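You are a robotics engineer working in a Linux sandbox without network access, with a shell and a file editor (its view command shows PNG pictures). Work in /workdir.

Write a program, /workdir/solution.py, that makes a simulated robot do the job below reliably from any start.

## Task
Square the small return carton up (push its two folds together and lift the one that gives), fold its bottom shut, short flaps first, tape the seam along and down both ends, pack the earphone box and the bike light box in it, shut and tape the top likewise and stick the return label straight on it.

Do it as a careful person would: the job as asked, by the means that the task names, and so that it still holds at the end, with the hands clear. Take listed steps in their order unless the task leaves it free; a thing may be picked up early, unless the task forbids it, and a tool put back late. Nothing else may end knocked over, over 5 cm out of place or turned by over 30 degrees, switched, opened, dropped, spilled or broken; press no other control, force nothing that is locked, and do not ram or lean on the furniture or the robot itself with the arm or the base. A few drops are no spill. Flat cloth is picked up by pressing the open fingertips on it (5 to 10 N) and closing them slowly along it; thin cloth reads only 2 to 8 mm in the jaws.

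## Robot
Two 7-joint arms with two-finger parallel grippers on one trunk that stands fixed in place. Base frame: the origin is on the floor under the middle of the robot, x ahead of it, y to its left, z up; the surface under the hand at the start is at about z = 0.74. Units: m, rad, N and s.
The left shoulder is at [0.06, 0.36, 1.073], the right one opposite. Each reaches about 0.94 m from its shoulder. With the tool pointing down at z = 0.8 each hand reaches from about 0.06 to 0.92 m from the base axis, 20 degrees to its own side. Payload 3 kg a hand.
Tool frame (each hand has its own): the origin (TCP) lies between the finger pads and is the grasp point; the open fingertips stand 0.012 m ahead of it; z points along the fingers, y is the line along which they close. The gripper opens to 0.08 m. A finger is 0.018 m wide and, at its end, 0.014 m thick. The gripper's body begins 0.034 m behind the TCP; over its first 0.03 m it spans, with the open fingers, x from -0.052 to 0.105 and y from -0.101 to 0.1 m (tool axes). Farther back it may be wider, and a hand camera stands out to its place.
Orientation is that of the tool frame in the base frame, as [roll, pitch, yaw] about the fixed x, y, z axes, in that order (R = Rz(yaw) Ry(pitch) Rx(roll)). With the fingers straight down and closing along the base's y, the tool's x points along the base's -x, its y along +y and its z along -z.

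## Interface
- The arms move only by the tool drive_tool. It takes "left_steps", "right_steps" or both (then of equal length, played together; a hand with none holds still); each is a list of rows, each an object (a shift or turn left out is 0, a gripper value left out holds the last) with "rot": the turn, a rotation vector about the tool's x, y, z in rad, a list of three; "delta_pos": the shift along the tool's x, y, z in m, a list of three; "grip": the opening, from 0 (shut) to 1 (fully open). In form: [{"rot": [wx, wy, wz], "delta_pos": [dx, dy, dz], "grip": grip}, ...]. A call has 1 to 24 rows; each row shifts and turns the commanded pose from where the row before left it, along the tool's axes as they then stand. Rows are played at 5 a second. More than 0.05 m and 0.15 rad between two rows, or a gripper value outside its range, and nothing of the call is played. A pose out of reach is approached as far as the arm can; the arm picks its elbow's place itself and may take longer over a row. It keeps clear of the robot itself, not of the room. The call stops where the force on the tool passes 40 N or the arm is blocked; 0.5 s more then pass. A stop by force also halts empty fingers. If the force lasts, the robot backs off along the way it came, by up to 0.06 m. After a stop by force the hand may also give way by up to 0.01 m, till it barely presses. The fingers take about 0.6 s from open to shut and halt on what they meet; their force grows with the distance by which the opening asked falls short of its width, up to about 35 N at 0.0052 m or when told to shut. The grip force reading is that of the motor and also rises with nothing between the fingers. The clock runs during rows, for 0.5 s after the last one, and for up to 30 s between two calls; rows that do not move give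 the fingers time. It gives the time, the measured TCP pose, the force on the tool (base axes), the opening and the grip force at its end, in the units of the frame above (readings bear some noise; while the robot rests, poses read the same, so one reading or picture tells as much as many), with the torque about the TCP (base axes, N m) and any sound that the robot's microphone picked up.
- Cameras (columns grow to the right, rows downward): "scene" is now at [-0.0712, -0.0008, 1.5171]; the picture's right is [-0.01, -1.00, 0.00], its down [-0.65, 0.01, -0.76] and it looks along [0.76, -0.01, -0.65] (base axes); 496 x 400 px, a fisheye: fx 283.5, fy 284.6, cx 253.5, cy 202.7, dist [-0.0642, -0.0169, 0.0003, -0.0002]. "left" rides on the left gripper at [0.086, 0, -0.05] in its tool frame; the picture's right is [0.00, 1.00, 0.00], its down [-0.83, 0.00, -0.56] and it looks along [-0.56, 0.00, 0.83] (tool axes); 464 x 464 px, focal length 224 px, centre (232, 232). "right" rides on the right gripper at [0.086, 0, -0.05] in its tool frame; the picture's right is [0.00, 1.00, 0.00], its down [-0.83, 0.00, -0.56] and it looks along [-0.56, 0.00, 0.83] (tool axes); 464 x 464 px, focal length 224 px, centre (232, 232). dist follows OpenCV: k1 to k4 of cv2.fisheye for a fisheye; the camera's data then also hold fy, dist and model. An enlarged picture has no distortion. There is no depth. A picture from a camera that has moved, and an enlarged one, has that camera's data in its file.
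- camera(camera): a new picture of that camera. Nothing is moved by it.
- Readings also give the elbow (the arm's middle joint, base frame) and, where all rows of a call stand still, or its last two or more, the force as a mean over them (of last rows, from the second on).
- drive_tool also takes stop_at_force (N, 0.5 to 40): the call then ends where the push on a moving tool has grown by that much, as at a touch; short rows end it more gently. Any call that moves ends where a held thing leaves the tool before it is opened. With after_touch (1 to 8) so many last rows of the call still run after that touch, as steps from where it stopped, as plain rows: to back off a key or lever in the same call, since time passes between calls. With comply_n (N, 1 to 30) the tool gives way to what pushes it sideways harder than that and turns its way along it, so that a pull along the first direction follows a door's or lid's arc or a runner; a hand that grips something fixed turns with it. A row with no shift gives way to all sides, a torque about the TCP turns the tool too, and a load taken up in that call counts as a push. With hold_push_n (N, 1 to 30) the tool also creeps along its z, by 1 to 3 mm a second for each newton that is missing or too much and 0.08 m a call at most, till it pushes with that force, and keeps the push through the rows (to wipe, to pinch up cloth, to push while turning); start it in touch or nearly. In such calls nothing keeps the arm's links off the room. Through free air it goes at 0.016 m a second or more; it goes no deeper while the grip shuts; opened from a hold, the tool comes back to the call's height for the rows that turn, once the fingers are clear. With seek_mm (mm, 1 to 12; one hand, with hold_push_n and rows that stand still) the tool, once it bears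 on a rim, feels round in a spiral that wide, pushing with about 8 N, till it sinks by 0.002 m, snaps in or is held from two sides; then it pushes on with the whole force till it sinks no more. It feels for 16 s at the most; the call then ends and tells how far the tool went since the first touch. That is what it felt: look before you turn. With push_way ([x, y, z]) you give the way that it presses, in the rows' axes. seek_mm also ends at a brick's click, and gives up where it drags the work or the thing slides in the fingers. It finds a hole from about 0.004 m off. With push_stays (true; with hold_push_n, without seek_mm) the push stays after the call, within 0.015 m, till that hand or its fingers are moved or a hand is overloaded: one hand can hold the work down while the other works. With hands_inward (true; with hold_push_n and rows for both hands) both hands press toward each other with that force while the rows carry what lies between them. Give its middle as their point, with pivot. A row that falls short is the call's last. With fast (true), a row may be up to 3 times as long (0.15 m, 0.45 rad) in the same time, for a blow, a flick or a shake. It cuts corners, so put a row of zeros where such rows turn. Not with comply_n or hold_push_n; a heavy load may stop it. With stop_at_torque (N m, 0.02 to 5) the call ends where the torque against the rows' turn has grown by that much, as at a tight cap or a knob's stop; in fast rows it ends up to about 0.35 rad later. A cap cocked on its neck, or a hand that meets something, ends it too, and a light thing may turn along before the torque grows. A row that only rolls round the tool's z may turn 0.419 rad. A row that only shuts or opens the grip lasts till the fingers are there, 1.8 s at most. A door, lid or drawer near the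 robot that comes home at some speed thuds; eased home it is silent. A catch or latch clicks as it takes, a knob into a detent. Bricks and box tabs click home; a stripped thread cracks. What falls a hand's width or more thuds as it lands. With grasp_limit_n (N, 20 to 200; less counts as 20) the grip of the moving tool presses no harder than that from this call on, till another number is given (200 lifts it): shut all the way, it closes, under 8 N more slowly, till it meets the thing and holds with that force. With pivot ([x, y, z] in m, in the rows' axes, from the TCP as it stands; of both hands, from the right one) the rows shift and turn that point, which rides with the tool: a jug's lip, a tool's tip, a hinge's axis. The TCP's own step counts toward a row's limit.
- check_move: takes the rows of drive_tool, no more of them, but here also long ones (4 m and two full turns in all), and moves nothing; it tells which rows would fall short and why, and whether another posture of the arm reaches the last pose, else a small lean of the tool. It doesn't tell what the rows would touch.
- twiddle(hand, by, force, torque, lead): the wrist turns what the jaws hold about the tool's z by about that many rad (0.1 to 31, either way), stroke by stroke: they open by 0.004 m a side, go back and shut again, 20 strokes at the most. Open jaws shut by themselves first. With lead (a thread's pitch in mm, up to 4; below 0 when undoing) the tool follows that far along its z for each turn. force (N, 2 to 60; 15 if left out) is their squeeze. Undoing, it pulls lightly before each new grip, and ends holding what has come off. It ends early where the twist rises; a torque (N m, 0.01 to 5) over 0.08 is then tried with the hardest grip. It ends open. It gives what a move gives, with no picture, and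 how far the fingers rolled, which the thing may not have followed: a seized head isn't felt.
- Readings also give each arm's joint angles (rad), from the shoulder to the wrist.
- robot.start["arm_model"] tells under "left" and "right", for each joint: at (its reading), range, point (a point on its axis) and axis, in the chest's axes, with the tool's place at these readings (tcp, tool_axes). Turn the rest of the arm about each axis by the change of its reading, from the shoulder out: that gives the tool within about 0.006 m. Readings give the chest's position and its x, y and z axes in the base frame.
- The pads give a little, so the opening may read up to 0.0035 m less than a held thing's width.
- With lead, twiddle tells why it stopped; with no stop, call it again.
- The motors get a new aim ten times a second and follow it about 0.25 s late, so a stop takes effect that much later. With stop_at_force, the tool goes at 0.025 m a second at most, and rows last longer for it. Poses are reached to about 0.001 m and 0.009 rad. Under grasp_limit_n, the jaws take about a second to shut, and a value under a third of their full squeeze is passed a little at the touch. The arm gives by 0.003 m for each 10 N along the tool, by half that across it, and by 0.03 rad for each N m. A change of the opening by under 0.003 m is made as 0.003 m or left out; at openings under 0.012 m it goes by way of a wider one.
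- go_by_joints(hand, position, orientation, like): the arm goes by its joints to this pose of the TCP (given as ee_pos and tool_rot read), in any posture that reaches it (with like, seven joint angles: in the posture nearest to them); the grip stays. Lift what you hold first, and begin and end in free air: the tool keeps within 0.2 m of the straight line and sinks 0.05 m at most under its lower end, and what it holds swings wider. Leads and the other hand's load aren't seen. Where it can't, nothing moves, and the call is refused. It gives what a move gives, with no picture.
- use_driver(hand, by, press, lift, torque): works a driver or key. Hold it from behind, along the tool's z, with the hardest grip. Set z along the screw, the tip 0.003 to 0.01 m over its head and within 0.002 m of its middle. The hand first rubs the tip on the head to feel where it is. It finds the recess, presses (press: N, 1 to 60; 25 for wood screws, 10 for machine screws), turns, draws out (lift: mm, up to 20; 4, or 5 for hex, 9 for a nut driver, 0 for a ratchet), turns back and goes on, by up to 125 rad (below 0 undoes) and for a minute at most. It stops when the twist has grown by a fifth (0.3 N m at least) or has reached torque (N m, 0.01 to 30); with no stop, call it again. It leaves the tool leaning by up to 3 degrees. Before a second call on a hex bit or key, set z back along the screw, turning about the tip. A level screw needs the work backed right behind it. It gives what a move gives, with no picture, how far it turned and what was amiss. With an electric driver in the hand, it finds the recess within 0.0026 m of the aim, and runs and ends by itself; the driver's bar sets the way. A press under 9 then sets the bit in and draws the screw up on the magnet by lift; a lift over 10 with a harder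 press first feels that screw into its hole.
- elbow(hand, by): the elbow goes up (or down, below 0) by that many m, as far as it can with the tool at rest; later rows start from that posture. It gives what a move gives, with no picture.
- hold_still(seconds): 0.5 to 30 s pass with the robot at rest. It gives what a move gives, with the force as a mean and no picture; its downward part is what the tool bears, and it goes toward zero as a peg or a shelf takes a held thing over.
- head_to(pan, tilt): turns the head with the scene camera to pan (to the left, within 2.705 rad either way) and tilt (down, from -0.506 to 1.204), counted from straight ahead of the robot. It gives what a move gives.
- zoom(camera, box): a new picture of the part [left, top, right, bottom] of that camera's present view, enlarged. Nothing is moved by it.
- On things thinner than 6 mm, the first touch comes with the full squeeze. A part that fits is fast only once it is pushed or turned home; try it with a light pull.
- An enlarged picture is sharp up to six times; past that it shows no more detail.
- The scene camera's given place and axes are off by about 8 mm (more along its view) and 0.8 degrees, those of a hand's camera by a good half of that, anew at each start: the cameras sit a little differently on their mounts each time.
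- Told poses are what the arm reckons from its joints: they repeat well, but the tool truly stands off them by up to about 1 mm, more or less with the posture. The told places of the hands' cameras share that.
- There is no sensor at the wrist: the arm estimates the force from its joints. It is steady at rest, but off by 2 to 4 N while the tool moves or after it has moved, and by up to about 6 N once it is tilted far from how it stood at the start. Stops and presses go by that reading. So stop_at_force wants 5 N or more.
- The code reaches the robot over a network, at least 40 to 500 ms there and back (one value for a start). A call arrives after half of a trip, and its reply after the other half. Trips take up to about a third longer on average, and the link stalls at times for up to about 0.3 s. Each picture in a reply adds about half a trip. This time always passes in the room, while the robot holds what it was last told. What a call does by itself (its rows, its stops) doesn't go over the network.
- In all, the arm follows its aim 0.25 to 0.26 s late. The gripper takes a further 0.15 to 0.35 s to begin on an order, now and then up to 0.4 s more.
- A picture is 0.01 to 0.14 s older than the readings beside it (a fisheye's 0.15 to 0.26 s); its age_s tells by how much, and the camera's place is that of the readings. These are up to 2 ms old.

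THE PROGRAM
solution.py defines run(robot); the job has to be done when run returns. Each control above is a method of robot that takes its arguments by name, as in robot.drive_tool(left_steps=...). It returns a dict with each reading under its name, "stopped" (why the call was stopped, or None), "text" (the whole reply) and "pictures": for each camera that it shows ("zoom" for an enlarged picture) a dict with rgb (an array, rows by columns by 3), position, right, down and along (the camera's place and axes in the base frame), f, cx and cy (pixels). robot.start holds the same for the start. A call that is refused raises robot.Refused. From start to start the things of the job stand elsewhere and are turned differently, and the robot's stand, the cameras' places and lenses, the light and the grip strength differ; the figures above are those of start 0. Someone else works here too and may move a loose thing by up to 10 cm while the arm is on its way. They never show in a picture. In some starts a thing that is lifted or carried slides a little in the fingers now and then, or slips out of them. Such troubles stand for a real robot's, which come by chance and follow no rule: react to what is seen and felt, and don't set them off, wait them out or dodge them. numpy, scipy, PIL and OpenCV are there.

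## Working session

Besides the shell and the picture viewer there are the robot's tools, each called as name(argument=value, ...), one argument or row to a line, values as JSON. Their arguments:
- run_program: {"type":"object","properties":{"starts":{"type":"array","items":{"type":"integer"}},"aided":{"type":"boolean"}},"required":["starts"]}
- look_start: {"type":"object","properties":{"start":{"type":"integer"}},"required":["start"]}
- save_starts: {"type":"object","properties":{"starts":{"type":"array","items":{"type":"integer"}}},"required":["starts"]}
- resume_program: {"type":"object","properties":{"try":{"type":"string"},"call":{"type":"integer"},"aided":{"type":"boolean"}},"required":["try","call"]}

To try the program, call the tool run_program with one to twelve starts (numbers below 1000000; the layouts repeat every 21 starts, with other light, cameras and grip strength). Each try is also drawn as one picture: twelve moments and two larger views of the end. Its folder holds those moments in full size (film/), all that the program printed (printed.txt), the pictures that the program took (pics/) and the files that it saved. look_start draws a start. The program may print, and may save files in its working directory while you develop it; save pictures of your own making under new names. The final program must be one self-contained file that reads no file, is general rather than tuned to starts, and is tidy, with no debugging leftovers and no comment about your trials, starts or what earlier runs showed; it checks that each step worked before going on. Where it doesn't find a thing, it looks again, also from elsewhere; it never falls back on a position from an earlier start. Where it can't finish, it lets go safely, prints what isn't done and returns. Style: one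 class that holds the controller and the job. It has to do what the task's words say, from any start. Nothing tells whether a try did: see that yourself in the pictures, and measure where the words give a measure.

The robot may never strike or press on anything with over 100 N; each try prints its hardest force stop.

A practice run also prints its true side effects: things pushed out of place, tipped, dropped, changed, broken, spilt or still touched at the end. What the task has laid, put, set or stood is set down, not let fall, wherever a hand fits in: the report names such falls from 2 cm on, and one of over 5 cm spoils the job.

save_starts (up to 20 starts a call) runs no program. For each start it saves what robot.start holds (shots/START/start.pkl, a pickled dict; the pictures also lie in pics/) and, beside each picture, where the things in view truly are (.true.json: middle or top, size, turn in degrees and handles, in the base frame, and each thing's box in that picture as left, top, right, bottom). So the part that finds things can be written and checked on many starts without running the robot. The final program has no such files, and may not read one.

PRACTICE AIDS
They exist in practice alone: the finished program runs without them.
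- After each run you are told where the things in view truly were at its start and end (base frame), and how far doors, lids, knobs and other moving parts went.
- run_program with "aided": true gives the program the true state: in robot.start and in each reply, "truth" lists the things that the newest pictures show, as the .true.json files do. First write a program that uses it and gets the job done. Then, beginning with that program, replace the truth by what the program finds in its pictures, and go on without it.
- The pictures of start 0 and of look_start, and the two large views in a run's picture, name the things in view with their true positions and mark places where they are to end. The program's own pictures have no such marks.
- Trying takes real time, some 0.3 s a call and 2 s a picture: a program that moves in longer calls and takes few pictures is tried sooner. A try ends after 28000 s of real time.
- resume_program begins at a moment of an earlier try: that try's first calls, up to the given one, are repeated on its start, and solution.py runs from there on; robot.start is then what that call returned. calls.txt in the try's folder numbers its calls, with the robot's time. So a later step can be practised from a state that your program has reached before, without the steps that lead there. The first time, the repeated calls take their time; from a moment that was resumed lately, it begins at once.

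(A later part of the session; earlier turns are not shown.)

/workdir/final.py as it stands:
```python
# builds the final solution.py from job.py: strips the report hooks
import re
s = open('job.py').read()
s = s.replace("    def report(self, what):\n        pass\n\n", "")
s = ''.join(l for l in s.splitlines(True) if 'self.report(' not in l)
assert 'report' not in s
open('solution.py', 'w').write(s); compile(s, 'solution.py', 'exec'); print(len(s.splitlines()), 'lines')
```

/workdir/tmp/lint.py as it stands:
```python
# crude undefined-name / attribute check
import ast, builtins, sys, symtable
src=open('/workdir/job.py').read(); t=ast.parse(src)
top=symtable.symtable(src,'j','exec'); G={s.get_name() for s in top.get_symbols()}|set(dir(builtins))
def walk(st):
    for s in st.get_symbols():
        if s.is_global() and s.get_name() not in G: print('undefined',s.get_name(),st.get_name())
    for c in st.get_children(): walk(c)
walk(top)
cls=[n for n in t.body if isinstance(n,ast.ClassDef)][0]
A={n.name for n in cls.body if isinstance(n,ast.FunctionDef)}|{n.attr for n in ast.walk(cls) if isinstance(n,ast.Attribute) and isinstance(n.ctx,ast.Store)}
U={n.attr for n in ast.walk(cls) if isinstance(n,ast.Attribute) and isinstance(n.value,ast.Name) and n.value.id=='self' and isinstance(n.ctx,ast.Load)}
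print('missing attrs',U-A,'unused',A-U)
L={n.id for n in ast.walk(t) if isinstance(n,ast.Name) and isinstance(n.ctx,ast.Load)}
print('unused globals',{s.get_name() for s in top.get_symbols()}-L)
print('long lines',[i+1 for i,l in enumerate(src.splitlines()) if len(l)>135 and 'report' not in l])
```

run_program(
  starts=[55,34,17,38],
  aided=true,
)

```text
start 55: the program ran to its end; ended at 1096 s after 508 calls; force stops 0; side effects: none; picture: runs/092_start55/film.png
truly, at the start (base frame, m): earphone box middle [0.706, 0.36, 0.757], turned -84.0 degrees; small return carton inside top [0.644, 0.176, 0.818], turned -95.0 degrees; bike light box middle [0.847, 0.348, 0.76], turned 47.0 degrees; return label middle [0.693, -0.391, 0.815], turned -73.0 degrees; small return carton left bottom flap middle [0.607, 0.214, 0.748], turned to 0.0 degrees (shut 90.0, open 0.0); small return carton back bottom flap middle [0.587, 0.03, 0.751], turned to 0.0 degrees (shut 90.0, open 0.0); small return carton front bottom flap middle [0.6, 0.179, 0.742], turned to 0.0 degrees (shut 90.0, open 0.0); small return carton left wall middle [0.689, 0.207, 0.748], turned to 2.0 degrees (shut 90.0, open 0.0); small return carton back wall middle [0.673, 0.023, 0.751], turned to 178.0 degrees (shut 90.0, open 0.0); small return carton left top flap middle [0.771, 0.2, 0.748], turned to 0.0 degrees (shut 90.0, open 0.0); small return carton front top flap middle [0.772, 0.165, 0.742], turned to 0.0 degrees (shut 90.0, open 0.0)
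truly, at the end (base frame, m): small return carton middle [0.653, 0.079, 0.79], turned -21.0 degrees; return label middle [0.64, 0.042, 0.84], turned -111.0 degrees; small return carton left top flap middle [0.56, 0.034, 0.834], turned to 89.7 degrees (shut 90.0, open 0.0); small return carton front top flap middle [0.64, 0.044, 0.838], turned to 89.8 degrees (shut 90.0, open 0.0); small return carton back top flap middle [0.617, -0.03, 0.838], turned to 90.0 degrees (shut 90.0, open 0.0); small return carton left wall middle [0.524, 0.046, 0.79], turned to 88.0 degrees (shut 90.0, open 0.0); small return carton back wall middle [0.603, -0.066, 0.79], turned to 92.0 degrees (shut 90.0, open 0.0)
truly, parts that move: small return carton left bottom flap turns from 90 (shut) to 0 (open) degrees: 0 at the start, -0.2 to 121.5 on the way, 89.7 at the end; small return carton back bottom flap turns from 90 (shut) to 0 (open) degrees: 0 at the start, -7.2 to 90.3 on the way, 89.9 at the end; small return carton front bottom flap turns from 90 (shut) to 0 (open) degrees: 0 at the start, -6 to 90.3 on the way, 89.9 at the end; small return carton left wall turns from 90 (shut) to 0 (open) degrees: 2 at the start, 2 to 135 on the way, 88 at the end; small return carton back wall turns from 90 (shut) to 0 (open) degrees: 178 at the start, 45 to 178 on the way, 92 at the end; small return carton left top flap turns from 90 (shut) to 0 (open) degrees: 0 at the start, 0 to 107.8 on the way, 89.7 at the end; small return carton front top flap turns from 90 (shut) to 0 (open) degrees: 0 at the start, -52.3 to 89.8 on the way, 89.8 at the end; small return carton right bottom flap turns from 90 (shut) to 0 (open) degrees: -0 at the start, -0.1 to 115.9 on the way, 89.7 at the end
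Mishap: the bike light box is not in the hand
DONE up to label

start 34: the program ran to its end; ended at 1051 s after 505 calls; force stops 0; side effects: none; picture: runs/092_start34/film.png
truly, at the start (base frame, m): earphone box middle [0.706, 0.36, 0.757], turned -84.0 degrees; small return carton inside top [0.644, 0.176, 0.818], turned -95.0 degrees; bike light box middle [0.847, 0.348, 0.76], turned 47.0 degrees; return label middle [0.693, -0.391, 0.815], turned -73.0 degrees; small return carton right bottom flap middle [0.588, -0.005, 0.744], turned to -0.0 degrees (shut 90.0, open 0.0); small return carton right wall middle [0.67, -0.013, 0.744], turned to 2.0 degrees (shut 90.0, open 0.0); small return carton back bottom flap middle [0.587, 0.03, 0.751], turned to 0.0 degrees (shut 90.0, open 0.0); small return carton back wall middle [0.673, 0.023, 0.751], turned to 178.0 degrees (shut 90.0, open 0.0); label feeder middle [0.725, -0.381, 0.777], turned -73.0 degrees; small return carton back top flap middle [0.759, 0.015, 0.751], turned to 0.0 degrees (shut 90.0, open 0.0); small return carton left bottom flap middle [0.607, 0.214, 0.748], turned to 0.0 degrees (shut 90.0, open 0.0); small return carton front bottom flap middle [0.6, 0.179, 0.742], turned to 0.0 degrees (shut 90.0, open 0.0); red tape gun middle [0.878, -0.22, 0.769], turned 1.0 degrees; small return carton left wall middle [0.689, 0.207, 0.748], turned to 2.0 degrees (shut 90.0, open 0.0)
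truly, at the end (base frame, m): small return carton middle [0.664, 0.074, 0.79], turned -20.0 degrees; return label middle [0.651, 0.037, 0.84], turned -110.0 degrees; small return carton left top flap middle [0.572, 0.028, 0.834], turned to 89.7 degrees (shut 90.0, open 0.0); small return carton back top flap middle [0.629, -0.036, 0.838], turned to 90.0 degrees (shut 90.0, open 0.0); small return carton front top flap middle [0.651, 0.038, 0.838], turned to 90.0 degrees (shut 90.0, open 0.0); small return carton back wall middle [0.616, -0.072, 0.79], turned to 92.3 degrees (shut 90.0, open 0.0)
truly, parts that move: small return carton right bottom flap turns from 90 (shut) to 0 (open) degrees: -0 at the start, -0.2 to 115.9 on the way, 89.7 at the end; small return carton right wall turns from 90 (shut) to 0 (open) degrees: 2 at the start, 2 to 92.6 on the way, 87.7 at the end; small return carton back bottom flap turns from 90 (shut) to 0 (open) degrees: 0 at the start, -2.2 to 90.3 on the way, 90 at the end; small return carton back wall turns from 90 (shut) to 0 (open) degrees: 178 at the start, 45 to 178 on the way, 92.3 at the end; small return carton back top flap turns from 90 (shut) to 0 (open) degrees: 0 at the start, -51.2 to 90.2 on the way, 90 at the end; small return carton left bottom flap turns from 90 (shut) to 0 (open) degrees: 0 at the start, -0.3 to 122.5 on the way, 89.7 at the end; small return carton front bottom flap turns from 90 (shut) to 0 (open) degrees: 0 at the start, -0.9 to 90.3 on the way, 90 at the end; small return carton left wall turns from 90 (shut) to 0 (open) degrees: 2 at the start, 2 to 135 on the way, 87.7 at the end
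Mishap: the earphone box is not in the hand
DONE up to label

start 17: the program ran to its end; ended at 1454 s after 658 calls; force stops 1, the hardest at 40 N; side effects: none; picture: runs/092_start17/film.png
truly, at the start (base frame, m): earphone box middle [0.776, 0.382, 0.757], turned -17.0 degrees; small return carton inside top [0.658, 0.199, 0.818], turned -104.0 degrees; bike light box middle [0.662, 0.381, 0.76], turned 41.0 degrees; return label middle [0.664, -0.439, 0.815], turned -104.0 degrees; small return carton back bottom flap middle [0.579, 0.063, 0.751], turned to 0.0 degrees (shut 90.0, open 0.0); small return carton left bottom flap middle [0.627, 0.242, 0.748], turned to 0.0 degrees (shut 90.0, open 0.0); small return carton front bottom flap middle [0.615, 0.209, 0.742], turned to 0.0 degrees (shut 90.0, open 0.0); small return carton back wall middle [0.663, 0.043, 0.751], turned to 178.0 degrees (shut 90.0, open 0.0); small return carton left wall middle [0.707, 0.223, 0.748], turned to 2.0 degrees (shut 90.0, open 0.0); small return carton back top flap middle [0.747, 0.023, 0.751], turned to 0.0 degrees (shut 90.0, open 0.0); small return carton left top flap middle [0.787, 0.203, 0.748], turned to 0.0 degrees (shut 90.0, open 0.0); small return carton front top flap middle [0.782, 0.168, 0.742], turned to 0.0 degrees (shut 90.0, open 0.0)
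truly, at the end (base frame, m): small return carton middle [0.669, 0.08, 0.79], turned -21.0 degrees; return label middle [0.656, 0.044, 0.84], turned -111.0 degrees; small return carton left top flap middle [0.576, 0.034, 0.834], turned to 89.7 degrees (shut 90.0, open 0.0); small return carton front top flap middle [0.655, 0.044, 0.838], turned to 90.0 degrees (shut 90.0, open 0.0); small return carton back top flap middle [0.633, -0.03, 0.838], turned to 89.9 degrees (shut 90.0, open 0.0); small return carton left wall middle [0.539, 0.047, 0.79], turned to 87.9 degrees (shut 90.0, open 0.0)
truly, parts that move: small return carton back bottom flap turns from 90 (shut) to 0 (open) degrees: 0 at the start, -2.7 to 90.3 on the way, 89.9 at the end; small return carton left bottom flap turns from 90 (shut) to 0 (open) degrees: 0 at the start, -0.2 to 121.5 on the way, 89.7 at the end; small return carton front bottom flap turns from 90 (shut) to 0 (open) degrees: 0 at the start, -2 to 90.3 on the way, 89.9 at the end; small return carton back wall turns from 90 (shut) to 0 (open) degrees: 178 at the start, 45 to 178 on the way, 92.1 at the end; small return carton left wall turns from 90 (shut) to 0 (open) degrees: 2 at the start, 2 to 135 on the way, 87.9 at the end; small return carton back top flap turns from 90 (shut) to 0 (open) degrees: 0 at the start, -53.3 to 90.1 on the way, 89.9 at the end; small return carton left top flap turns from 90 (shut) to 0 (open) degrees: 0 at the start, -0.5 to 118.9 on the way, 89.7 at the end; small return carton front top flap turns from 90 (shut) to 0 (open) degrees: 0 at the start, -51.3 to 90.3 on the way, 90 at the end
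Mishap: stopped in row 14 (right hand): the force on the tool passed its limit at 40 N (the readings are from after the stop); the commanded pose is now the measured one
Mishap: stopped in row 8 (left hand): the force on the tool changed by as much as was asked; the commanded pose now lies on the row's line, as far along as the tool got
DONE up to label

start 38: the program ran to its end; ended at 1388 s after 621 calls; force stops 0; side effects: none; picture: runs/092_start38/film.png
truly, at the start (base frame, m): earphone box middle [0.776, 0.382, 0.757], turned -17.0 degrees; small return carton inside top [0.658, 0.199, 0.818], turned -104.0 degrees; bike light box middle [0.662, 0.381, 0.76], turned 41.0 degrees; return label middle [0.664, -0.439, 0.815], turned -104.0 degrees; small return carton left bottom flap middle [0.627, 0.242, 0.748], turned to 0.0 degrees (shut 90.0, open 0.0); small return carton front bottom flap middle [0.615, 0.209, 0.742], turned to 0.0 degrees (shut 90.0, open 0.0); small return carton back bottom flap middle [0.579, 0.063, 0.751], turned to 0.0 degrees (shut 90.0, open 0.0); small return carton left wall middle [0.707, 0.223, 0.748], turned to 2.0 degrees (shut 90.0, open 0.0); small return carton back wall middle [0.663, 0.043, 0.751], turned to 178.0 degrees (shut 90.0, open 0.0); small return carton back top flap middle [0.747, 0.023, 0.751], turned to 0.0 degrees (shut 90.0, open 0.0); small return carton left top flap middle [0.787, 0.203, 0.748], turned to 0.0 degrees (shut 90.0, open 0.0); small return carton front top flap middle [0.782, 0.168, 0.742], turned to 0.0 degrees (shut 90.0, open 0.0)
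truly, at the end (base frame, m): small return carton middle [0.649, 0.082, 0.79], turned -18.0 degrees; return label middle [0.638, 0.045, 0.84], turned -108.0 degrees; small return carton left top flap middle [0.558, 0.031, 0.834], turned to 89.7 degrees (shut 90.0, open 0.0); small return carton front top flap middle [0.637, 0.045, 0.838], turned to 90.0 degrees (shut 90.0, open 0.0); small return carton back top flap middle [0.619, -0.03, 0.838], turned to 89.9 degrees (shut 90.0, open 0.0)
truly, parts that move: small return carton left bottom flap turns from 90 (shut) to 0 (open) degrees: 0 at the start, 0 to 124 on the way, 89.7 at the end; small return carton front bottom flap turns from 90 (shut) to 0 (open) degrees: 0 at the start, 0 to 90.3 on the way, 90 at the end; small return carton back bottom flap turns from 90 (shut) to 0 (open) degrees: 0 at the start, -2.2 to 90.3 on the way, 90 at the end; small return carton left wall turns from 90 (shut) to 0 (open) degrees: 2 at the start, 2 to 135 on the way, 87.9 at the end; small return carton back wall turns from 90 (shut) to 0 (open) degrees: 178 at the start, 45 to 178 on the way, 92.1 at the end; small return carton back top flap turns from 90 (shut) to 0 (open) degrees: 0 at the start, -52.4 to 90.1 on the way, 89.9 at the end; small return carton left top flap turns from 90 (shut) to 0 (open) degrees: 0 at the start, -1.5 to 117.8 on the way, 89.7 at the end; small return carton front top flap turns from 90 (shut) to 0 (open) degrees: 0 at the start, -50.8 to 90.3 on the way, 90 at the end
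DONE up to label
```

```bash
cd /workdir && grep -n "!!" runs/092_start*/log.txt | grep -v "can: row 1$" | cut -c1-260
```

```text
runs/092_start17/log.txt:39:   !! 78 stopped in row 14 (right hand): the force on the tool passed its limit at 40 N (the readings are from after the stop); the commanded pose is now the measured one
runs/092_start17/log.txt:40:   !! MISHAP stopped in row 14 (right hand): the force on the tool passed its limit at 40 N (the readings are from after the stop); the commanded pose is now the measured one ['push_folds_together', 'go', 'move']
runs/092_start17/log.txt:173:   !! 338 stopped in row 8 (left hand): the force on the tool changed by as much as was asked; the commanded pose now lies on the row's line, as far along as the tool got
runs/092_start17/log.txt:174:   !! MISHAP stopped in row 8 (left hand): the force on the tool changed by as much as was asked; the commanded pose now lies on the row's line, as far along as the tool got ['put_box_in', 'take_box', 'go', 'move']
runs/092_start17/log.txt:321:   !! 650 left hand out of reach, approached as far as the arm can: row 16 (row 16: the arm is stretched; short by 0.005 m and 0.017 rad)
runs/092_start34/log.txt:132:   !! MISHAP the earphone box is not in the hand ['put_box_in', 'take_box']
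runs/092_start55/log.txt:24:   !! MISHAP the bike light box is not in the hand ['move_box', 'take_box']
```

```bash
cd /workdir && python3 final.py && python3 tmp/lint.py; cp solution.py tmp/final_093.py; cp job.py tmp/job_093.py; wc solution.py
```

```text
1708 lines
missing attrs set() unused {'run', '__init__', 'set_down'}
unused globals {'run'}
long lines []
 1708 10150 88409 solution.py
```

run_program(
  starts=[60,61,62,63,64,65,66,67,68,69,70],
)

```text
start 60: the program ran to its end; ended at 1023 s after 462 calls; force stops 0; side effects: none; picture: runs/093_start60/film.png
truly, at the start (base frame, m): small return carton middle [0.721, 0.032, 0.742], turned -103.0 degrees; earphone box middle [0.728, 0.218, 0.757], turned -105.0 degrees; small return carton inside top [0.68, 0.041, 0.818], turned -103.0 degrees; bike light box middle [0.814, 0.446, 0.76], turned -121.0 degrees; return label middle [0.693, -0.46, 0.815], turned -100.0 degrees; small return carton back wall middle [0.689, -0.115, 0.751], turned to 178.0 degrees (shut 90.0, open 0.0); small return carton back bottom flap middle [0.605, -0.096, 0.751], turned to 0.0 degrees (shut 90.0, open 0.0); small return carton back top flap middle [0.773, -0.133, 0.751], turned to 0.0 degrees (shut 90.0, open 0.0); red tape gun middle [0.792, -0.294, 0.769], turned 5.0 degrees; label feeder middle [0.726, -0.466, 0.777], turned -100.0 degrees; small return carton left bottom flap middle [0.649, 0.084, 0.748], turned to 0.0 degrees (shut 90.0, open 0.0); small return carton front bottom flap middle [0.637, 0.051, 0.742], turned to 0.0 degrees (shut 90.0, open 0.0); small return carton front top flap middle [0.806, 0.013, 0.742], turned to 0.0 degrees (shut 90.0, open 0.0); small return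 carton left wall middle [0.729, 0.066, 0.748], turned to 2.0 degrees (shut 90.0, open 0.0); small return carton left top flap middle [0.81, 0.048, 0.748], turned to 0.0 degrees (shut 90.0, open 0.0)
truly, at the end (base frame, m): small return carton middle [0.662, 0.077, 0.79], turned -19.0 degrees; return label middle [0.652, 0.04, 0.84], turned -109.0 degrees; small return carton left top flap middle [0.571, 0.029, 0.834], turned to 89.9 degrees (shut 90.0, open 0.0); small return carton back top flap middle [0.63, -0.034, 0.838], turned to 89.9 degrees (shut 90.0, open 0.0); small return carton front top flap middle [0.65, 0.041, 0.838], turned to 90.2 degrees (shut 90.0, open 0.0)
truly, parts that move: small return carton back wall turns from 90 (shut) to 0 (open) degrees: 178 at the start, 45 to 178 on the way, 92.3 at the end; small return carton back bottom flap turns from 90 (shut) to 0 (open) degrees: 0 at the start, -2.2 to 90.1 on the way, 90 at the end; small return carton back top flap turns from 90 (shut) to 0 (open) degrees: 0 at the start, -52.3 to 90.1 on the way, 89.9 at the end; small return carton left bottom flap turns from 90 (shut) to 0 (open) degrees: 0 at the start, -0.1 to 120 on the way, 89.7 at the end; small return carton front bottom flap turns from 90 (shut) to 0 (open) degrees: 0 at the start, -0.8 to 90.3 on the way, 90 at the end; small return carton front top flap turns from 90 (shut) to 0 (open) degrees: 0 at the start, -52.1 to 90.3 on the way, 90.2 at the end; small return carton left wall turns from 90 (shut) to 0 (open) degrees: 2 at the start, 2 to 135 on the way, 87.7 at the end; small return carton left top flap turns from 90 (shut) to 0 (open) degrees: 0 at the start, 0 to 110.7 on the way, 89.9 at the end
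The carton is packed, taped and labelled.

start 61: the program ran to its end; ended at 1347 s after 604 calls; force stops 0; side effects: none; picture: runs/093_start61/film.png
truly, at the start (base frame, m): small return carton middle [0.695, 0.105, 0.742], turned -90.0 degrees; earphone box middle [0.667, 0.403, 0.757], turned 8.0 degrees; small return carton inside top [0.653, 0.105, 0.818], turned -90.0 degrees; bike light box middle [0.888, 0.081, 0.76], turned 125.0 degrees; return label middle [0.738, -0.425, 0.815], turned -90.0 degrees; small return carton left bottom flap middle [0.613, 0.14, 0.748], turned to 0.0 degrees (shut 90.0, open 0.0); small return carton left wall middle [0.695, 0.14, 0.748], turned to 2.0 degrees (shut 90.0, open 0.0); small return carton back bottom flap middle [0.609, -0.045, 0.751], turned to 0.0 degrees (shut 90.0, open 0.0); small return carton front bottom flap middle [0.609, 0.105, 0.742], turned to 0.0 degrees (shut 90.0, open 0.0); small return carton left top flap middle [0.777, 0.14, 0.748], turned to 0.0 degrees (shut 90.0, open 0.0); small return carton back wall middle [0.695, -0.045, 0.751], turned to 178.0 degrees (shut 90.0, open 0.0); small return carton front top flap middle [0.781, 0.105, 0.742], turned to 0.0 degrees (shut 90.0, open 0.0); red tape gun middle [0.719, -0.262, 0.769], turned 0.0 degrees; small return carton back top flap middle [0.781, -0.045, 0.751], turned to 0.0 degrees (shut 90.0, open 0.0); label feeder middle [0.771, -0.425, 0.777], turned -90.0 degrees
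truly, at the end (base frame, m): small return carton middle [0.671, 0.076, 0.79], turned -20.0 degrees; return label middle [0.655, 0.04, 0.84], turned -109.0 degrees; small return carton left top flap middle [0.576, 0.028, 0.834], turned to 89.8 degrees (shut 90.0, open 0.0); small return carton back top flap middle [0.632, -0.033, 0.838], turned to 90.0 degrees (shut 90.0, open 0.0); small return carton front top flap middle [0.658, 0.04, 0.838], turned to 90.1 degrees (shut 90.0, open 0.0)
truly, parts that move: small return carton left bottom flap turns from 90 (shut) to 0 (open) degrees: 0 at the start, -0.3 to 122.1 on the way, 89.7 at the end; small return carton left wall turns from 90 (shut) to 0 (open) degrees: 2 at the start, 2 to 135 on the way, 89.7 at the end; small return carton back bottom flap turns from 90 (shut) to 0 (open) degrees: 0 at the start, -2.1 to 90.3 on the way, 90 at the end; small return carton front bottom flap turns from 90 (shut) to 0 (open) degrees: 0 at the start, 0 to 90.3 on the way, 90 at the end; small return carton left top flap turns from 90 (shut) to 0 (open) degrees: 0 at the start, -0.5 to 118.1 on the way, 89.8 at the end; small return carton back wall turns from 90 (shut) to 0 (open) degrees: 178 at the start, 45 to 178 on the way, 90.3 at the end; small return carton front top flap turns from 90 (shut) to 0 (open) degrees: 0 at the start, -51.3 to 90.3 on the way, 90.1 at the end; small return carton back top flap turns from 90 (shut) to 0 (open) degrees: 0 at the start, -53.2 to 90.3 on the way, 90 at the end
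The carton is packed, taped and labelled.

start 62: the program ran to its end; ended at 1326 s after 557 calls; force stops 0; side effects: none; picture: runs/093_start62/film.png
truly, at the start (base frame, m): small return carton middle [0.695, 0.105, 0.742], turned -90.0 degrees; earphone box middle [0.575, 0.429, 0.757], turned 140.0 degrees; small return carton inside top [0.653, 0.105, 0.818], turned -90.0 degrees; bike light box middle [0.883, 0.034, 0.76], turned 131.0 degrees; return label middle [0.738, -0.425, 0.815], turned -90.0 degrees; red tape gun middle [0.719, -0.262, 0.769], turned 0.0 degrees; small return carton back wall middle [0.695, -0.045, 0.751], turned to 178.0 degrees (shut 90.0, open 0.0); small return carton left bottom flap middle [0.613, 0.14, 0.748], turned to 0.0 degrees (shut 90.0, open 0.0); small return carton back bottom flap middle [0.609, -0.045, 0.751], turned to 0.0 degrees (shut 90.0, open 0.0); small return carton back top flap middle [0.781, -0.045, 0.751], turned to 0.0 degrees (shut 90.0, open 0.0); small return carton left wall middle [0.695, 0.14, 0.748], turned to 2.0 degrees (shut 90.0, open 0.0); small return carton front bottom flap middle [0.609, 0.105, 0.742], turned to 0.0 degrees (shut 90.0, open 0.0); small return carton left top flap middle [0.777, 0.14, 0.748], turned to 0.0 degrees (shut 90.0, open 0.0); label feeder middle [0.771, -0.425, 0.777], turned -90.0 degrees; small return carton front top flap middle [0.781, 0.105, 0.742], turned to 0.0 degrees (shut 90.0, open 0.0)
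truly, at the end (base frame, m): small return carton middle [0.656, 0.077, 0.79], turned -18.0 degrees; return label middle [0.645, 0.041, 0.84], turned -108.0 degrees; small return carton left top flap middle [0.565, 0.027, 0.834], turned to 89.7 degrees (shut 90.0, open 0.0); small return carton back top flap middle [0.625, -0.034, 0.838], turned to 90.0 degrees (shut 90.0, open 0.0); small return carton front top flap middle [0.644, 0.041, 0.838], turned to 89.8 degrees (shut 90.0, open 0.0); small return carton back wall middle [0.614, -0.071, 0.79], turned to 92.2 degrees (shut 90.0, open 0.0)
truly, parts that move: small return carton back wall turns from 90 (shut) to 0 (open) degrees: 178 at the start, 45 to 178 on the way, 92.2 at the end; small return carton left bottom flap turns from 90 (shut) to 0 (open) degrees: 0 at the start, 0 to 122.8 on the way, 89.7 at the end; small return carton back bottom flap turns from 90 (shut) to 0 (open) degrees: 0 at the start, -4.4 to 90.3 on the way, 90 at the end; small return carton back top flap turns from 90 (shut) to 0 (open) degrees: 0 at the start, -52.3 to 90.3 on the way, 90 at the end; small return carton left wall turns from 90 (shut) to 0 (open) degrees: 2 at the start, 2 to 135 on the way, 87.8 at the end; small return carton front bottom flap turns from 90 (shut) to 0 (open) degrees: 0 at the start, -3.3 to 90.2 on the way, 90 at the end; small return carton left top flap turns from 90 (shut) to 0 (open) degrees: 0 at the start, -0.1 to 111.5 on the way, 89.7 at the end; small return carton front top flap turns from 90 (shut) to 0 (open) degrees: 0 at the start, -53.2 to 89.9 on the way, 89.8 at the end
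Mishap: stopped in row 8 (right hand): the held thing left the tool; the commanded pose is now the measured one
The carton is packed, taped and labelled.

start 63: the program ran to its end; ended at 1659 s after 652 calls; force stops 0; side effects: none; picture: runs/093_start63/film.png
truly, at the start (base frame, m): small return carton middle [0.683, 0.001, 0.742], turned -75.0 degrees; earphone box middle [0.651, 0.232, 0.757], turned 72.0 degrees; small return carton inside top [0.643, -0.01, 0.818], turned -75.0 degrees; bike light box middle [0.826, 0.199, 0.76], turned 5.0 degrees; return label middle [0.702, -0.516, 0.815], turned -107.0 degrees; small return carton back bottom flap middle [0.638, -0.166, 0.751], turned to 0.0 degrees (shut 90.0, open 0.0); red tape gun middle [0.729, -0.347, 0.769], turned -7.0 degrees; small return carton back wall middle [0.721, -0.144, 0.751], turned to 178.0 degrees (shut 90.0, open 0.0); small return carton left bottom flap middle [0.595, 0.014, 0.748], turned to 0.0 degrees (shut 90.0, open 0.0); small return carton left wall middle [0.674, 0.035, 0.748], turned to 2.0 degrees (shut 90.0, open 0.0); small return carton front bottom flap middle [0.6, -0.021, 0.742], turned to 0.0 degrees (shut 90.0, open 0.0); small return carton left top flap middle [0.754, 0.056, 0.748], turned to 0.0 degrees (shut 90.0, open 0.0); label feeder middle [0.733, -0.526, 0.777], turned -107.0 degrees; small return carton back top flap middle [0.805, -0.122, 0.751], turned to 0.0 degrees (shut 90.0, open 0.0); small return carton front top flap middle [0.767, 0.023, 0.742], turned to 0.0 degrees (shut 90.0, open 0.0)
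truly, at the end (base frame, m): small return carton middle [0.673, 0.074, 0.79], turned -22.0 degrees; return label middle [0.659, 0.038, 0.84], turned -111.0 degrees; small return carton left top flap middle [0.58, 0.03, 0.834], turned to 89.7 degrees (shut 90.0, open 0.0); small return carton back top flap middle [0.636, -0.035, 0.838], turned to 89.9 degrees (shut 90.0, open 0.0); small return carton front top flap middle [0.659, 0.038, 0.838], turned to 90.0 degrees (shut 90.0, open 0.0)
truly, parts that move: small return carton back bottom flap turns from 90 (shut) to 0 (open) degrees: 0 at the start, -2.2 to 90.3 on the way, 89.9 at the end; small return carton back wall turns from 90 (shut) to 0 (open) degrees: 178 at the start, 45 to 178 on the way, 92.2 at the end; small return carton left bottom flap turns from 90 (shut) to 0 (open) degrees: 0 at the start, 0 to 124 on the way, 89.7 at the end; small return carton left wall turns from 90 (shut) to 0 (open) degrees: 2 at the start, 2 to 135 on the way, 87.8 at the end; small return carton front bottom flap turns from 90 (shut) to 0 (open) degrees: 0 at the start, 0 to 90.3 on the way, 89.9 at the end; small return carton left top flap turns from 90 (shut) to 0 (open) degrees: 0 at the start, -0.5 to 122.5 on the way, 89.7 at the end; small return carton back top flap turns from 90 (shut) to 0 (open) degrees: 0 at the start, -52.9 to 90.3 on the way, 89.9 at the end; small return carton front top flap turns from 90 (shut) to 0 (open) degrees: 0 at the start, -52.4 to 90.3 on the way, 90 at the end
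Mishap: stopped in row 7 (right hand): the held thing left the tool; the commanded pose is now the measured one
Mishap: stopped in row 3 (left hand): the held thing left the tool; the commanded pose is now the measured one
The carton is packed, taped and labelled.

start 64: the program ran to its end; ended at 1249 s after 573 calls; force stops 0; side effects: none; picture: runs/093_start64/film.png
truly, at the start (base frame, m): small return carton middle [0.658, 0.227, 0.742], turned -62.0 degrees; earphone box middle [0.612, 0.441, 0.757], turned 65.0 degrees; small return carton inside top [0.621, 0.207, 0.818], turned -62.0 degrees; bike light box middle [0.643, 0.555, 0.76], turned -48.0 degrees; return label middle [0.635, -0.325, 0.815], turned -113.0 degrees; small return carton left bottom flap middle [0.569, 0.219, 0.748], turned to 0.0 degrees (shut 90.0, open 0.0); small return carton left wall middle [0.642, 0.258, 0.748], turned to 2.0 degrees (shut 90.0, open 0.0); small return carton front bottom flap middle [0.582, 0.187, 0.742], turned to 0.0 degrees (shut 90.0, open 0.0); small return carton left top flap middle [0.714, 0.297, 0.748], turned to 0.0 degrees (shut 90.0, open 0.0); small return carton back bottom flap middle [0.653, 0.055, 0.751], turned to 0.0 degrees (shut 90.0, open 0.0); small return carton right bottom flap middle [0.673, 0.025, 0.744], turned to -0.0 degrees (shut 90.0, open 0.0); small return carton front top flap middle [0.734, 0.268, 0.742], turned to 0.0 degrees (shut 90.0, open 0.0); small return carton back wall middle [0.729, 0.095, 0.751], turned to 178.0 degrees (shut 90.0, open 0.0); label feeder middle [0.665, -0.338, 0.777], turned -113.0 degrees; red tape gun middle [0.799, -0.153, 0.769], turned -10.0 degrees
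truly, at the end (base frame, m): small return carton middle [0.641, 0.149, 0.79], turned -15.0 degrees; return label middle [0.632, 0.111, 0.84], turned -106.0 degrees; small return carton left top flap middle [0.553, 0.095, 0.834], turned to 89.7 degrees (shut 90.0, open 0.0); small return carton front top flap middle [0.631, 0.112, 0.838], turned to 90.1 degrees (shut 90.0, open 0.0); small return carton left wall middle [0.516, 0.104, 0.79], turned to 87.8 degrees (shut 90.0, open 0.0); label feeder middle [0.665, -0.338, 0.777], turned -113.0 degrees; small return carton back top flap middle [0.616, 0.036, 0.838], turned to 90.0 degrees (shut 90.0, open 0.0)
truly, parts that move: small return carton left bottom flap turns from 90 (shut) to 0 (open) degrees: 0 at the start, -0.2 to 122.8 on the way, 89.7 at the end; small return carton left wall turns from 90 (shut) to 0 (open) degrees: 2 at the start, 2 to 135 on the way, 87.8 at the end; small return carton front bottom flap turns from 90 (shut) to 0 (open) degrees: 0 at the start, -1.4 to 90.3 on the way, 89.9 at the end; small return carton left top flap turns from 90 (shut) to 0 (open) degrees: 0 at the start, -0.4 to 120.1 on the way, 89.7 at the end; small return carton back bottom flap turns from 90 (shut) to 0 (open) degrees: 0 at the start, -2.5 to 90.3 on the way, 89.9 at the end; small return carton right bottom flap turns from 90 (shut) to 0 (open) degrees: -0 at the start, -0.4 to 114.6 on the way, 89.7 at the end; small return carton front top flap turns from 90 (shut) to 0 (open) degrees: 0 at the start, -51.3 to 90.3 on the way, 90.1 at the end; small return carton back wall turns from 90 (shut) to 0 (open) degrees: 178 at the start, 45 to 178 on the way, 92.2 at the end
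The carton is packed, taped and labelled.

start 65: the program ran to its end; ended at 1269 s after 592 calls; force stops 0; side effects: none; picture: runs/093_start65/film.png
truly, at the start (base frame, m): small return carton middle [0.673, 0.07, 0.742], turned -75.0 degrees; earphone box middle [0.629, 0.406, 0.757], turned -59.0 degrees; small return carton inside top [0.632, 0.059, 0.818], turned -75.0 degrees; bike light box middle [0.731, 0.257, 0.76], turned -91.0 degrees; return label middle [0.729, -0.461, 0.815], turned -100.0 degrees; small return carton back bottom flap middle [0.628, -0.097, 0.751], turned to 0.0 degrees (shut 90.0, open 0.0); small return carton back wall middle [0.712, -0.075, 0.751], turned to 178.0 degrees (shut 90.0, open 0.0); small return carton front bottom flap middle [0.59, 0.047, 0.742], turned to 0.0 degrees (shut 90.0, open 0.0); red tape gun middle [0.705, -0.257, 0.769], turned 11.0 degrees; small return carton left bottom flap middle [0.584, 0.082, 0.748], turned to 0.0 degrees (shut 90.0, open 0.0); small return carton left wall middle [0.664, 0.104, 0.748], turned to 2.0 degrees (shut 90.0, open 0.0); small return carton left top flap middle [0.744, 0.125, 0.748], turned to 0.0 degrees (shut 90.0, open 0.0); small return carton back top flap middle [0.795, -0.053, 0.751], turned to 0.0 degrees (shut 90.0, open 0.0); small return carton front top flap middle [0.756, 0.092, 0.742], turned to 0.0 degrees (shut 90.0, open 0.0)
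truly, at the end (base frame, m): small return carton middle [0.668, 0.079, 0.79], turned -21.0 degrees; return label middle [0.655, 0.044, 0.84], turned -111.0 degrees; small return carton left top flap middle [0.575, 0.034, 0.834], turned to 89.7 degrees (shut 90.0, open 0.0); small return carton front top flap middle [0.655, 0.044, 0.838], turned to 90.0 degrees (shut 90.0, open 0.0); small return carton back top flap middle [0.633, -0.031, 0.838], turned to 89.9 degrees (shut 90.0, open 0.0)
truly, parts that move: small return carton back bottom flap turns from 90 (shut) to 0 (open) degrees: 0 at the start, -2.2 to 90.3 on the way, 89.9 at the end; small return carton back wall turns from 90 (shut) to 0 (open) degrees: 178 at the start, 45 to 178 on the way, 92.1 at the end; small return carton front bottom flap turns from 90 (shut) to 0 (open) degrees: 0 at the start, 0 to 90.3 on the way, 89.9 at the end; small return carton left bottom flap turns from 90 (shut) to 0 (open) degrees: 0 at the start, 0 to 123.3 on the way, 89.7 at the end; small return carton left wall turns from 90 (shut) to 0 (open) degrees: 2 at the start, 2 to 135 on the way, 87.9 at the end; small return carton left top flap turns from 90 (shut) to 0 (open) degrees: 0 at the start, -0.2 to 117.6 on the way, 89.7 at the end; small return carton back top flap turns from 90 (shut) to 0 (open) degrees: 0 at the start, -52.9 to 90.2 on the way, 89.9 at the end; small return carton front top flap turns from 90 (shut) to 0 (open) degrees: 0 at the start, -52.3 to 90.3 on the way, 90 at the end
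The carton is packed, taped and labelled.

start 66: the program ran to its end; ended at 1130 s after 472 calls; force stops 0; side effects: none; picture: runs/093_start66/film.png
truly, at the start (base frame, m): small return carton middle [0.695, 0.105, 0.742], turned -90.0 degrees; earphone box middle [0.612, 0.407, 0.757], turned 27.0 degrees; small return carton inside top [0.653, 0.105, 0.818], turned -90.0 degrees; bike light box middle [0.892, 0.083, 0.76], turned -93.0 degrees; return label middle [0.738, -0.425, 0.815], turned -90.0 degrees; small return carton back bottom flap middle [0.609, -0.045, 0.751], turned to 0.0 degrees (shut 90.0, open 0.0); small return carton back wall middle [0.695, -0.045, 0.751], turned to 178.0 degrees (shut 90.0, open 0.0); small return carton left bottom flap middle [0.613, 0.14, 0.748], turned to 0.0 degrees (shut 90.0, open 0.0); red tape gun middle [0.719, -0.262, 0.769], turned 0.0 degrees; small return carton left wall middle [0.695, 0.14, 0.748], turned to 2.0 degrees (shut 90.0, open 0.0); small return carton front bottom flap middle [0.609, 0.105, 0.742], turned to 0.0 degrees (shut 90.0, open 0.0); small return carton back top flap middle [0.781, -0.045, 0.751], turned to 0.0 degrees (shut 90.0, open 0.0); small return carton left top flap middle [0.777, 0.14, 0.748], turned to 0.0 degrees (shut 90.0, open 0.0); small return carton front top flap middle [0.781, 0.105, 0.742], turned to 0.0 degrees (shut 90.0, open 0.0); label feeder middle [0.771, -0.425, 0.777], turned -90.0 degrees
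truly, at the end (base frame, m): small return carton middle [0.659, 0.076, 0.79], turned -18.0 degrees; return label middle [0.648, 0.039, 0.84], turned -108.0 degrees; small return carton left top flap middle [0.568, 0.026, 0.834], turned to 89.7 degrees (shut 90.0, open 0.0); small return carton back top flap middle [0.628, -0.036, 0.838], turned to 90.0 degrees (shut 90.0, open 0.0); small return carton front top flap middle [0.647, 0.039, 0.838], turned to 89.9 degrees (shut 90.0, open 0.0); small return carton back wall middle [0.616, -0.072, 0.79], turned to 92.3 degrees (shut 90.0, open 0.0)
truly, parts that move: small return carton back bottom flap turns from 90 (shut) to 0 (open) degrees: 0 at the start, -5.3 to 90.3 on the way, 89.9 at the end; small return carton back wall turns from 90 (shut) to 0 (open) degrees: 178 at the start, 45 to 178 on the way, 92.3 at the end; small return carton left bottom flap turns from 90 (shut) to 0 (open) degrees: 0 at the start, -0.1 to 122.1 on the way, 89.7 at the end; small return carton left wall turns from 90 (shut) to 0 (open) degrees: 2 at the start, 2 to 135 on the way, 87.7 at the end; small return carton front bottom flap turns from 90 (shut) to 0 (open) degrees: 0 at the start, -3.9 to 90.3 on the way, 89.9 at the end; small return carton back top flap turns from 90 (shut) to 0 (open) degrees: 0 at the start, -51.5 to 90.3 on the way, 90 at the end; small return carton left top flap turns from 90 (shut) to 0 (open) degrees: 0 at the start, -0.2 to 111.6 on the way, 89.7 at the end; small return carton front top flap turns from 90 (shut) to 0 (open) degrees: 0 at the start, -52 to 89.9 on the way, 89.9 at the end
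The carton is packed, taped and labelled.

start 67: the program ran to its end; ended at 942 s after 453 calls; force stops 0; side effects: none; picture: runs/093_start67/film.png
truly, at the start (base frame, m): small return carton middle [0.655, 0.216, 0.742], turned -69.0 degrees; earphone box middle [0.607, 0.414, 0.757], turned -32.0 degrees; small return carton inside top [0.615, 0.2, 0.818], turned -69.0 degrees; bike light box middle [0.798, 0.469, 0.76], turned -116.0 degrees; return label middle [0.718, -0.36, 0.815], turned -64.0 degrees; small return carton back bottom flap middle [0.629, 0.045, 0.751], turned to 0.0 degrees (shut 90.0, open 0.0); small return carton back wall middle [0.709, 0.076, 0.751], turned to 178.0 degrees (shut 90.0, open 0.0); red tape gun middle [0.738, -0.129, 0.769], turned -5.0 degrees; small return carton left bottom flap middle [0.565, 0.218, 0.748], turned to 0.0 degrees (shut 90.0, open 0.0); small return carton front bottom flap middle [0.574, 0.184, 0.742], turned to 0.0 degrees (shut 90.0, open 0.0); small return carton left wall middle [0.642, 0.248, 0.748], turned to 2.0 degrees (shut 90.0, open 0.0); small return carton back top flap middle [0.79, 0.108, 0.751], turned to 0.0 degrees (shut 90.0, open 0.0); small return carton left top flap middle [0.719, 0.278, 0.748], turned to 0.0 degrees (shut 90.0, open 0.0); small return carton front top flap middle [0.735, 0.247, 0.742], turned to 0.0 degrees (shut 90.0, open 0.0); label feeder middle [0.748, -0.346, 0.777], turned -64.0 degrees
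truly, at the end (base frame, m): small return carton middle [0.637, 0.167, 0.79], turned -12.0 degrees; return label middle [0.63, 0.127, 0.84], turned -101.0 degrees; small return carton left top flap middle [0.552, 0.108, 0.834], turned to 89.9 degrees (shut 90.0, open 0.0); small return carton front top flap middle [0.629, 0.13, 0.838], turned to 90.2 degrees (shut 90.0, open 0.0); small return carton left wall middle [0.514, 0.114, 0.79], turned to 87.7 degrees (shut 90.0, open 0.0); small return carton back top flap middle [0.619, 0.053, 0.838], turned to 90.0 degrees (shut 90.0, open 0.0)
truly, parts that move: small return carton back bottom flap turns from 90 (shut) to 0 (open) degrees: 0 at the start, -2.8 to 90.3 on the way, 90 at the end; small return carton back wall turns from 90 (shut) to 0 (open) degrees: 178 at the start, 45 to 178 on the way, 92.3 at the end; small return carton left bottom flap turns from 90 (shut) to 0 (open) degrees: 0 at the start, -0.1 to 123 on the way, 89.7 at the end; small return carton front bottom flap turns from 90 (shut) to 0 (open) degrees: 0 at the start, -2.1 to 90.3 on the way, 90 at the end; small return carton left wall turns from 90 (shut) to 0 (open) degrees: 2 at the start, 2 to 135 on the way, 87.7 at the end; small return carton back top flap turns from 90 (shut) to 0 (open) degrees: 0 at the start, -51.8 to 90.2 on the way, 90 at the end; small return carton left top flap turns from 90 (shut) to 0 (open) degrees: 0 at the start, 0 to 113.7 on the way, 89.9 at the end; small return carton front top flap turns from 90 (shut) to 0 (open) degrees: 0 at the start, -52.9 to 90.3 on the way, 90.2 at the end
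The carton is packed, taped and labelled.

start 68: the program ran to its end; ended at 1149 s after 492 calls; force stops 0; side effects: none; picture: runs/093_start68/film.png
truly, at the start (base frame, m): earphone box middle [0.874, 0.263, 0.757], turned 32.0 degrees; small return carton inside top [0.62, 0.2, 0.818], turned -83.0 degrees; bike light box middle [0.654, 0.399, 0.76], turned 148.0 degrees; return label middle [0.817, -0.381, 0.815], turned -128.0 degrees; small return carton left bottom flap middle [0.576, 0.23, 0.748], turned to 0.0 degrees (shut 90.0, open 0.0); small return carton front bottom flap middle [0.576, 0.195, 0.742], turned to 0.0 degrees (shut 90.0, open 0.0); small return carton back bottom flap middle [0.595, 0.046, 0.751], turned to 0.0 degrees (shut 90.0, open 0.0); small return carton left wall middle [0.658, 0.24, 0.748], turned to 2.0 degrees (shut 90.0, open 0.0); small return carton back wall middle [0.68, 0.056, 0.751], turned to 178.0 degrees (shut 90.0, open 0.0); small return carton left top flap middle [0.74, 0.25, 0.748], turned to 0.0 degrees (shut 90.0, open 0.0)
truly, at the end (base frame, m): small return carton middle [0.652, 0.12, 0.79], turned -16.0 degrees; return label middle [0.641, 0.083, 0.84], turned -106.0 degrees; small return carton left top flap middle [0.563, 0.068, 0.834], turned to 89.8 degrees (shut 90.0, open 0.0); small return carton front top flap middle [0.641, 0.084, 0.838], turned to 90.1 degrees (shut 90.0, open 0.0); small return carton left wall middle [0.525, 0.077, 0.79], turned to 88.1 degrees (shut 90.0, open 0.0)
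truly, parts that move: small return carton left bottom flap turns from 90 (shut) to 0 (open) degrees: 0 at the start, 0 to 122.1 on the way, 89.7 at the end; small return carton front bottom flap turns from 90 (shut) to 0 (open) degrees: 0 at the start, -2.3 to 90.2 on the way, 89.9 at the end; small return carton back bottom flap turns from 90 (shut) to 0 (open) degrees: 0 at the start, -3.5 to 90.3 on the way, 89.9 at the end; small return carton left wall turns from 90 (shut) to 0 (open) degrees: 2 at the start, 2 to 135 on the way, 88.1 at the end; small return carton back wall turns from 90 (shut) to 0 (open) degrees: 178 at the start, 45 to 178 on the way, 91.9 at the end; small return carton left top flap turns from 90 (shut) to 0 (open) degrees: 0 at the start, 0 to 112.3 on the way, 89.8 at the end; small return carton front top flap turns from 90 (shut) to 0 (open) degrees: 0 at the start, -51.7 to 90.1 on the way, 90.1 at the end; small return carton back top flap turns from 90 (shut) to 0 (open) degrees: 0 at the start, -51.3 to 90.3 on the way, 90.1 at the end
Mishap: the earphone box is not in the hand
The carton is packed, taped and labelled.

start 69: the program ran to its end; ended at 1110 s after 459 calls; force stops 0; side effects: none; picture: runs/093_start69/film.png
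truly, at the start (base frame, m): small return carton middle [0.665, 0.09, 0.742], turned -88.0 degrees; earphone box middle [0.635, 0.386, 0.757], turned -146.0 degrees; small return carton inside top [0.623, 0.089, 0.818], turned -88.0 degrees; bike light box middle [0.781, 0.327, 0.76], turned 105.0 degrees; return label middle [0.628, -0.476, 0.815], turned -55.0 degrees; small return carton back bottom flap middle [0.584, -0.062, 0.751], turned to 0.0 degrees (shut 90.0, open 0.0); small return carton back wall middle [0.67, -0.06, 0.751], turned to 178.0 degrees (shut 90.0, open 0.0); small return carton left bottom flap middle [0.582, 0.123, 0.748], turned to 0.0 degrees (shut 90.0, open 0.0); red tape gun middle [0.715, -0.246, 0.769], turned 9.0 degrees; small return carton left wall middle [0.664, 0.125, 0.748], turned to 2.0 degrees (shut 90.0, open 0.0); small return carton front bottom flap middle [0.579, 0.087, 0.742], turned to 0.0 degrees (shut 90.0, open 0.0); small return carton back top flap middle [0.756, -0.057, 0.751], turned to 0.0 degrees (shut 90.0, open 0.0); small return carton left top flap middle [0.747, 0.128, 0.748], turned to 0.0 degrees (shut 90.0, open 0.0); small return carton front top flap middle [0.752, 0.093, 0.742], turned to 0.0 degrees (shut 90.0, open 0.0); label feeder middle [0.655, -0.457, 0.777], turned -55.0 degrees
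truly, at the end (base frame, m): small return carton middle [0.664, 0.076, 0.79], turned -18.0 degrees; return label middle [0.654, 0.04, 0.84], turned -108.0 degrees; small return carton left top flap middle [0.573, 0.027, 0.834], turned to 89.9 degrees (shut 90.0, open 0.0); small return carton back top flap middle [0.634, -0.035, 0.838], turned to 90.1 degrees (shut 90.0, open 0.0); small return carton front top flap middle [0.652, 0.04, 0.838], turned to 90.2 degrees (shut 90.0, open 0.0); label feeder middle [0.655, -0.457, 0.777], turned -55.0 degrees
truly, parts that move: small return carton back bottom flap turns from 90 (shut) to 0 (open) degrees: 0 at the start, -4 to 90.3 on the way, 90 at the end; small return carton back wall turns from 90 (shut) to 0 (open) degrees: 178 at the start, 45 to 178 on the way, 92.2 at the end; small return carton left bottom flap turns from 90 (shut) to 0 (open) degrees: 0 at the start, 0 to 121 on the way, 89.7 at the end; small return carton left wall turns from 90 (shut) to 0 (open) degrees: 2 at the start, 2 to 135 on the way, 87.8 at the end; small return carton front bottom flap turns from 90 (shut) to 0 (open) degrees: 0 at the start, -2.9 to 90.3 on the way, 90 at the end; small return carton back top flap turns from 90 (shut) to 0 (open) degrees: 0 at the start, -51.9 to 90.3 on the way, 90.1 at the end; small return carton left top flap turns from 90 (shut) to 0 (open) degrees: 0 at the start, -0.3 to 113.2 on the way, 89.9 at the end; small return carton front top flap turns from 90 (shut) to 0 (open) degrees: 0 at the start, -52.3 to 90.3 on the way, 90.2 at the end
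The carton is packed, taped and labelled.

start 70: the program ran to its end; ended at 940 s after 446 calls; force stops 0; side effects: none; picture: runs/093_start70/film.png
truly, at the start (base frame, m): earphone box middle [0.599, 0.476, 0.757], turned 149.0 degrees; small return carton inside top [0.636, 0.147, 0.818], turned -95.0 degrees; bike light box middle [0.845, 0.339, 0.76], turned 141.0 degrees; return label middle [0.738, -0.375, 0.815], turned -90.0 degrees; small return carton back bottom flap middle [0.58, 0.002, 0.751], turned to 0.0 degrees (shut 90.0, open 0.0); small return carton back wall middle [0.666, -0.006, 0.751], turned to 178.0 degrees (shut 90.0, open 0.0); red tape gun middle [0.719, -0.212, 0.769], turned 0.0 degrees; small return carton back top flap middle [0.752, -0.013, 0.751], turned to 0.0 degrees (shut 90.0, open 0.0); small return carton left bottom flap middle [0.599, 0.186, 0.748], turned to 0.0 degrees (shut 90.0, open 0.0); small return carton front bottom flap middle [0.592, 0.151, 0.742], turned to 0.0 degrees (shut 90.0, open 0.0); small return carton left wall middle [0.681, 0.179, 0.748], turned to 2.0 degrees (shut 90.0, open 0.0); small return carton left top flap middle [0.763, 0.172, 0.748], turned to 0.0 degrees (shut 90.0, open 0.0); label feeder middle [0.771, -0.375, 0.777], turned -90.0 degrees; small return carton front top flap middle [0.764, 0.137, 0.742], turned to 0.0 degrees (shut 90.0, open 0.0)
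truly, at the end (base frame, m): small return carton middle [0.66, 0.117, 0.79], turned -17.0 degrees; return label middle [0.649, 0.079, 0.84], turned -107.0 degrees; small return carton left top flap middle [0.57, 0.066, 0.834], turned to 89.7 degrees (shut 90.0, open 0.0); small return carton front top flap middle [0.649, 0.08, 0.838], turned to 90.0 degrees (shut 90.0, open 0.0); small return carton left wall middle [0.533, 0.076, 0.79], turned to 87.7 degrees (shut 90.0, open 0.0)
truly, parts that move: small return carton back bottom flap turns from 90 (shut) to 0 (open) degrees: 0 at the start, -2.2 to 90.3 on the way, 90 at the end; small return carton back wall turns from 90 (shut) to 0 (open) degrees: 178 at the start, 45 to 178 on the way, 92.3 at the end; small return carton back top flap turns from 90 (shut) to 0 (open) degrees: 0 at the start, -51.5 to 90.3 on the way, 90.1 at the end; small return carton left bottom flap turns from 90 (shut) to 0 (open) degrees: 0 at the start, -0.2 to 120.6 on the way, 89.7 at the end; small return carton front bottom flap turns from 90 (shut) to 0 (open) degrees: 0 at the start, 0 to 90.3 on the way, 90 at the end; small return carton left wall turns from 90 (shut) to 0 (open) degrees: 2 at the start, 2 to 135 on the way, 87.7 at the end; small return carton left top flap turns from 90 (shut) to 0 (open) degrees: 0 at the start, 0 to 112.7 on the way, 89.7 at the end; small return carton front top flap turns from 90 (shut) to 0 (open) degrees: 0 at the start, -52.5 to 90 on the way, 90 at the end
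The carton is packed, taped and labelled.
```

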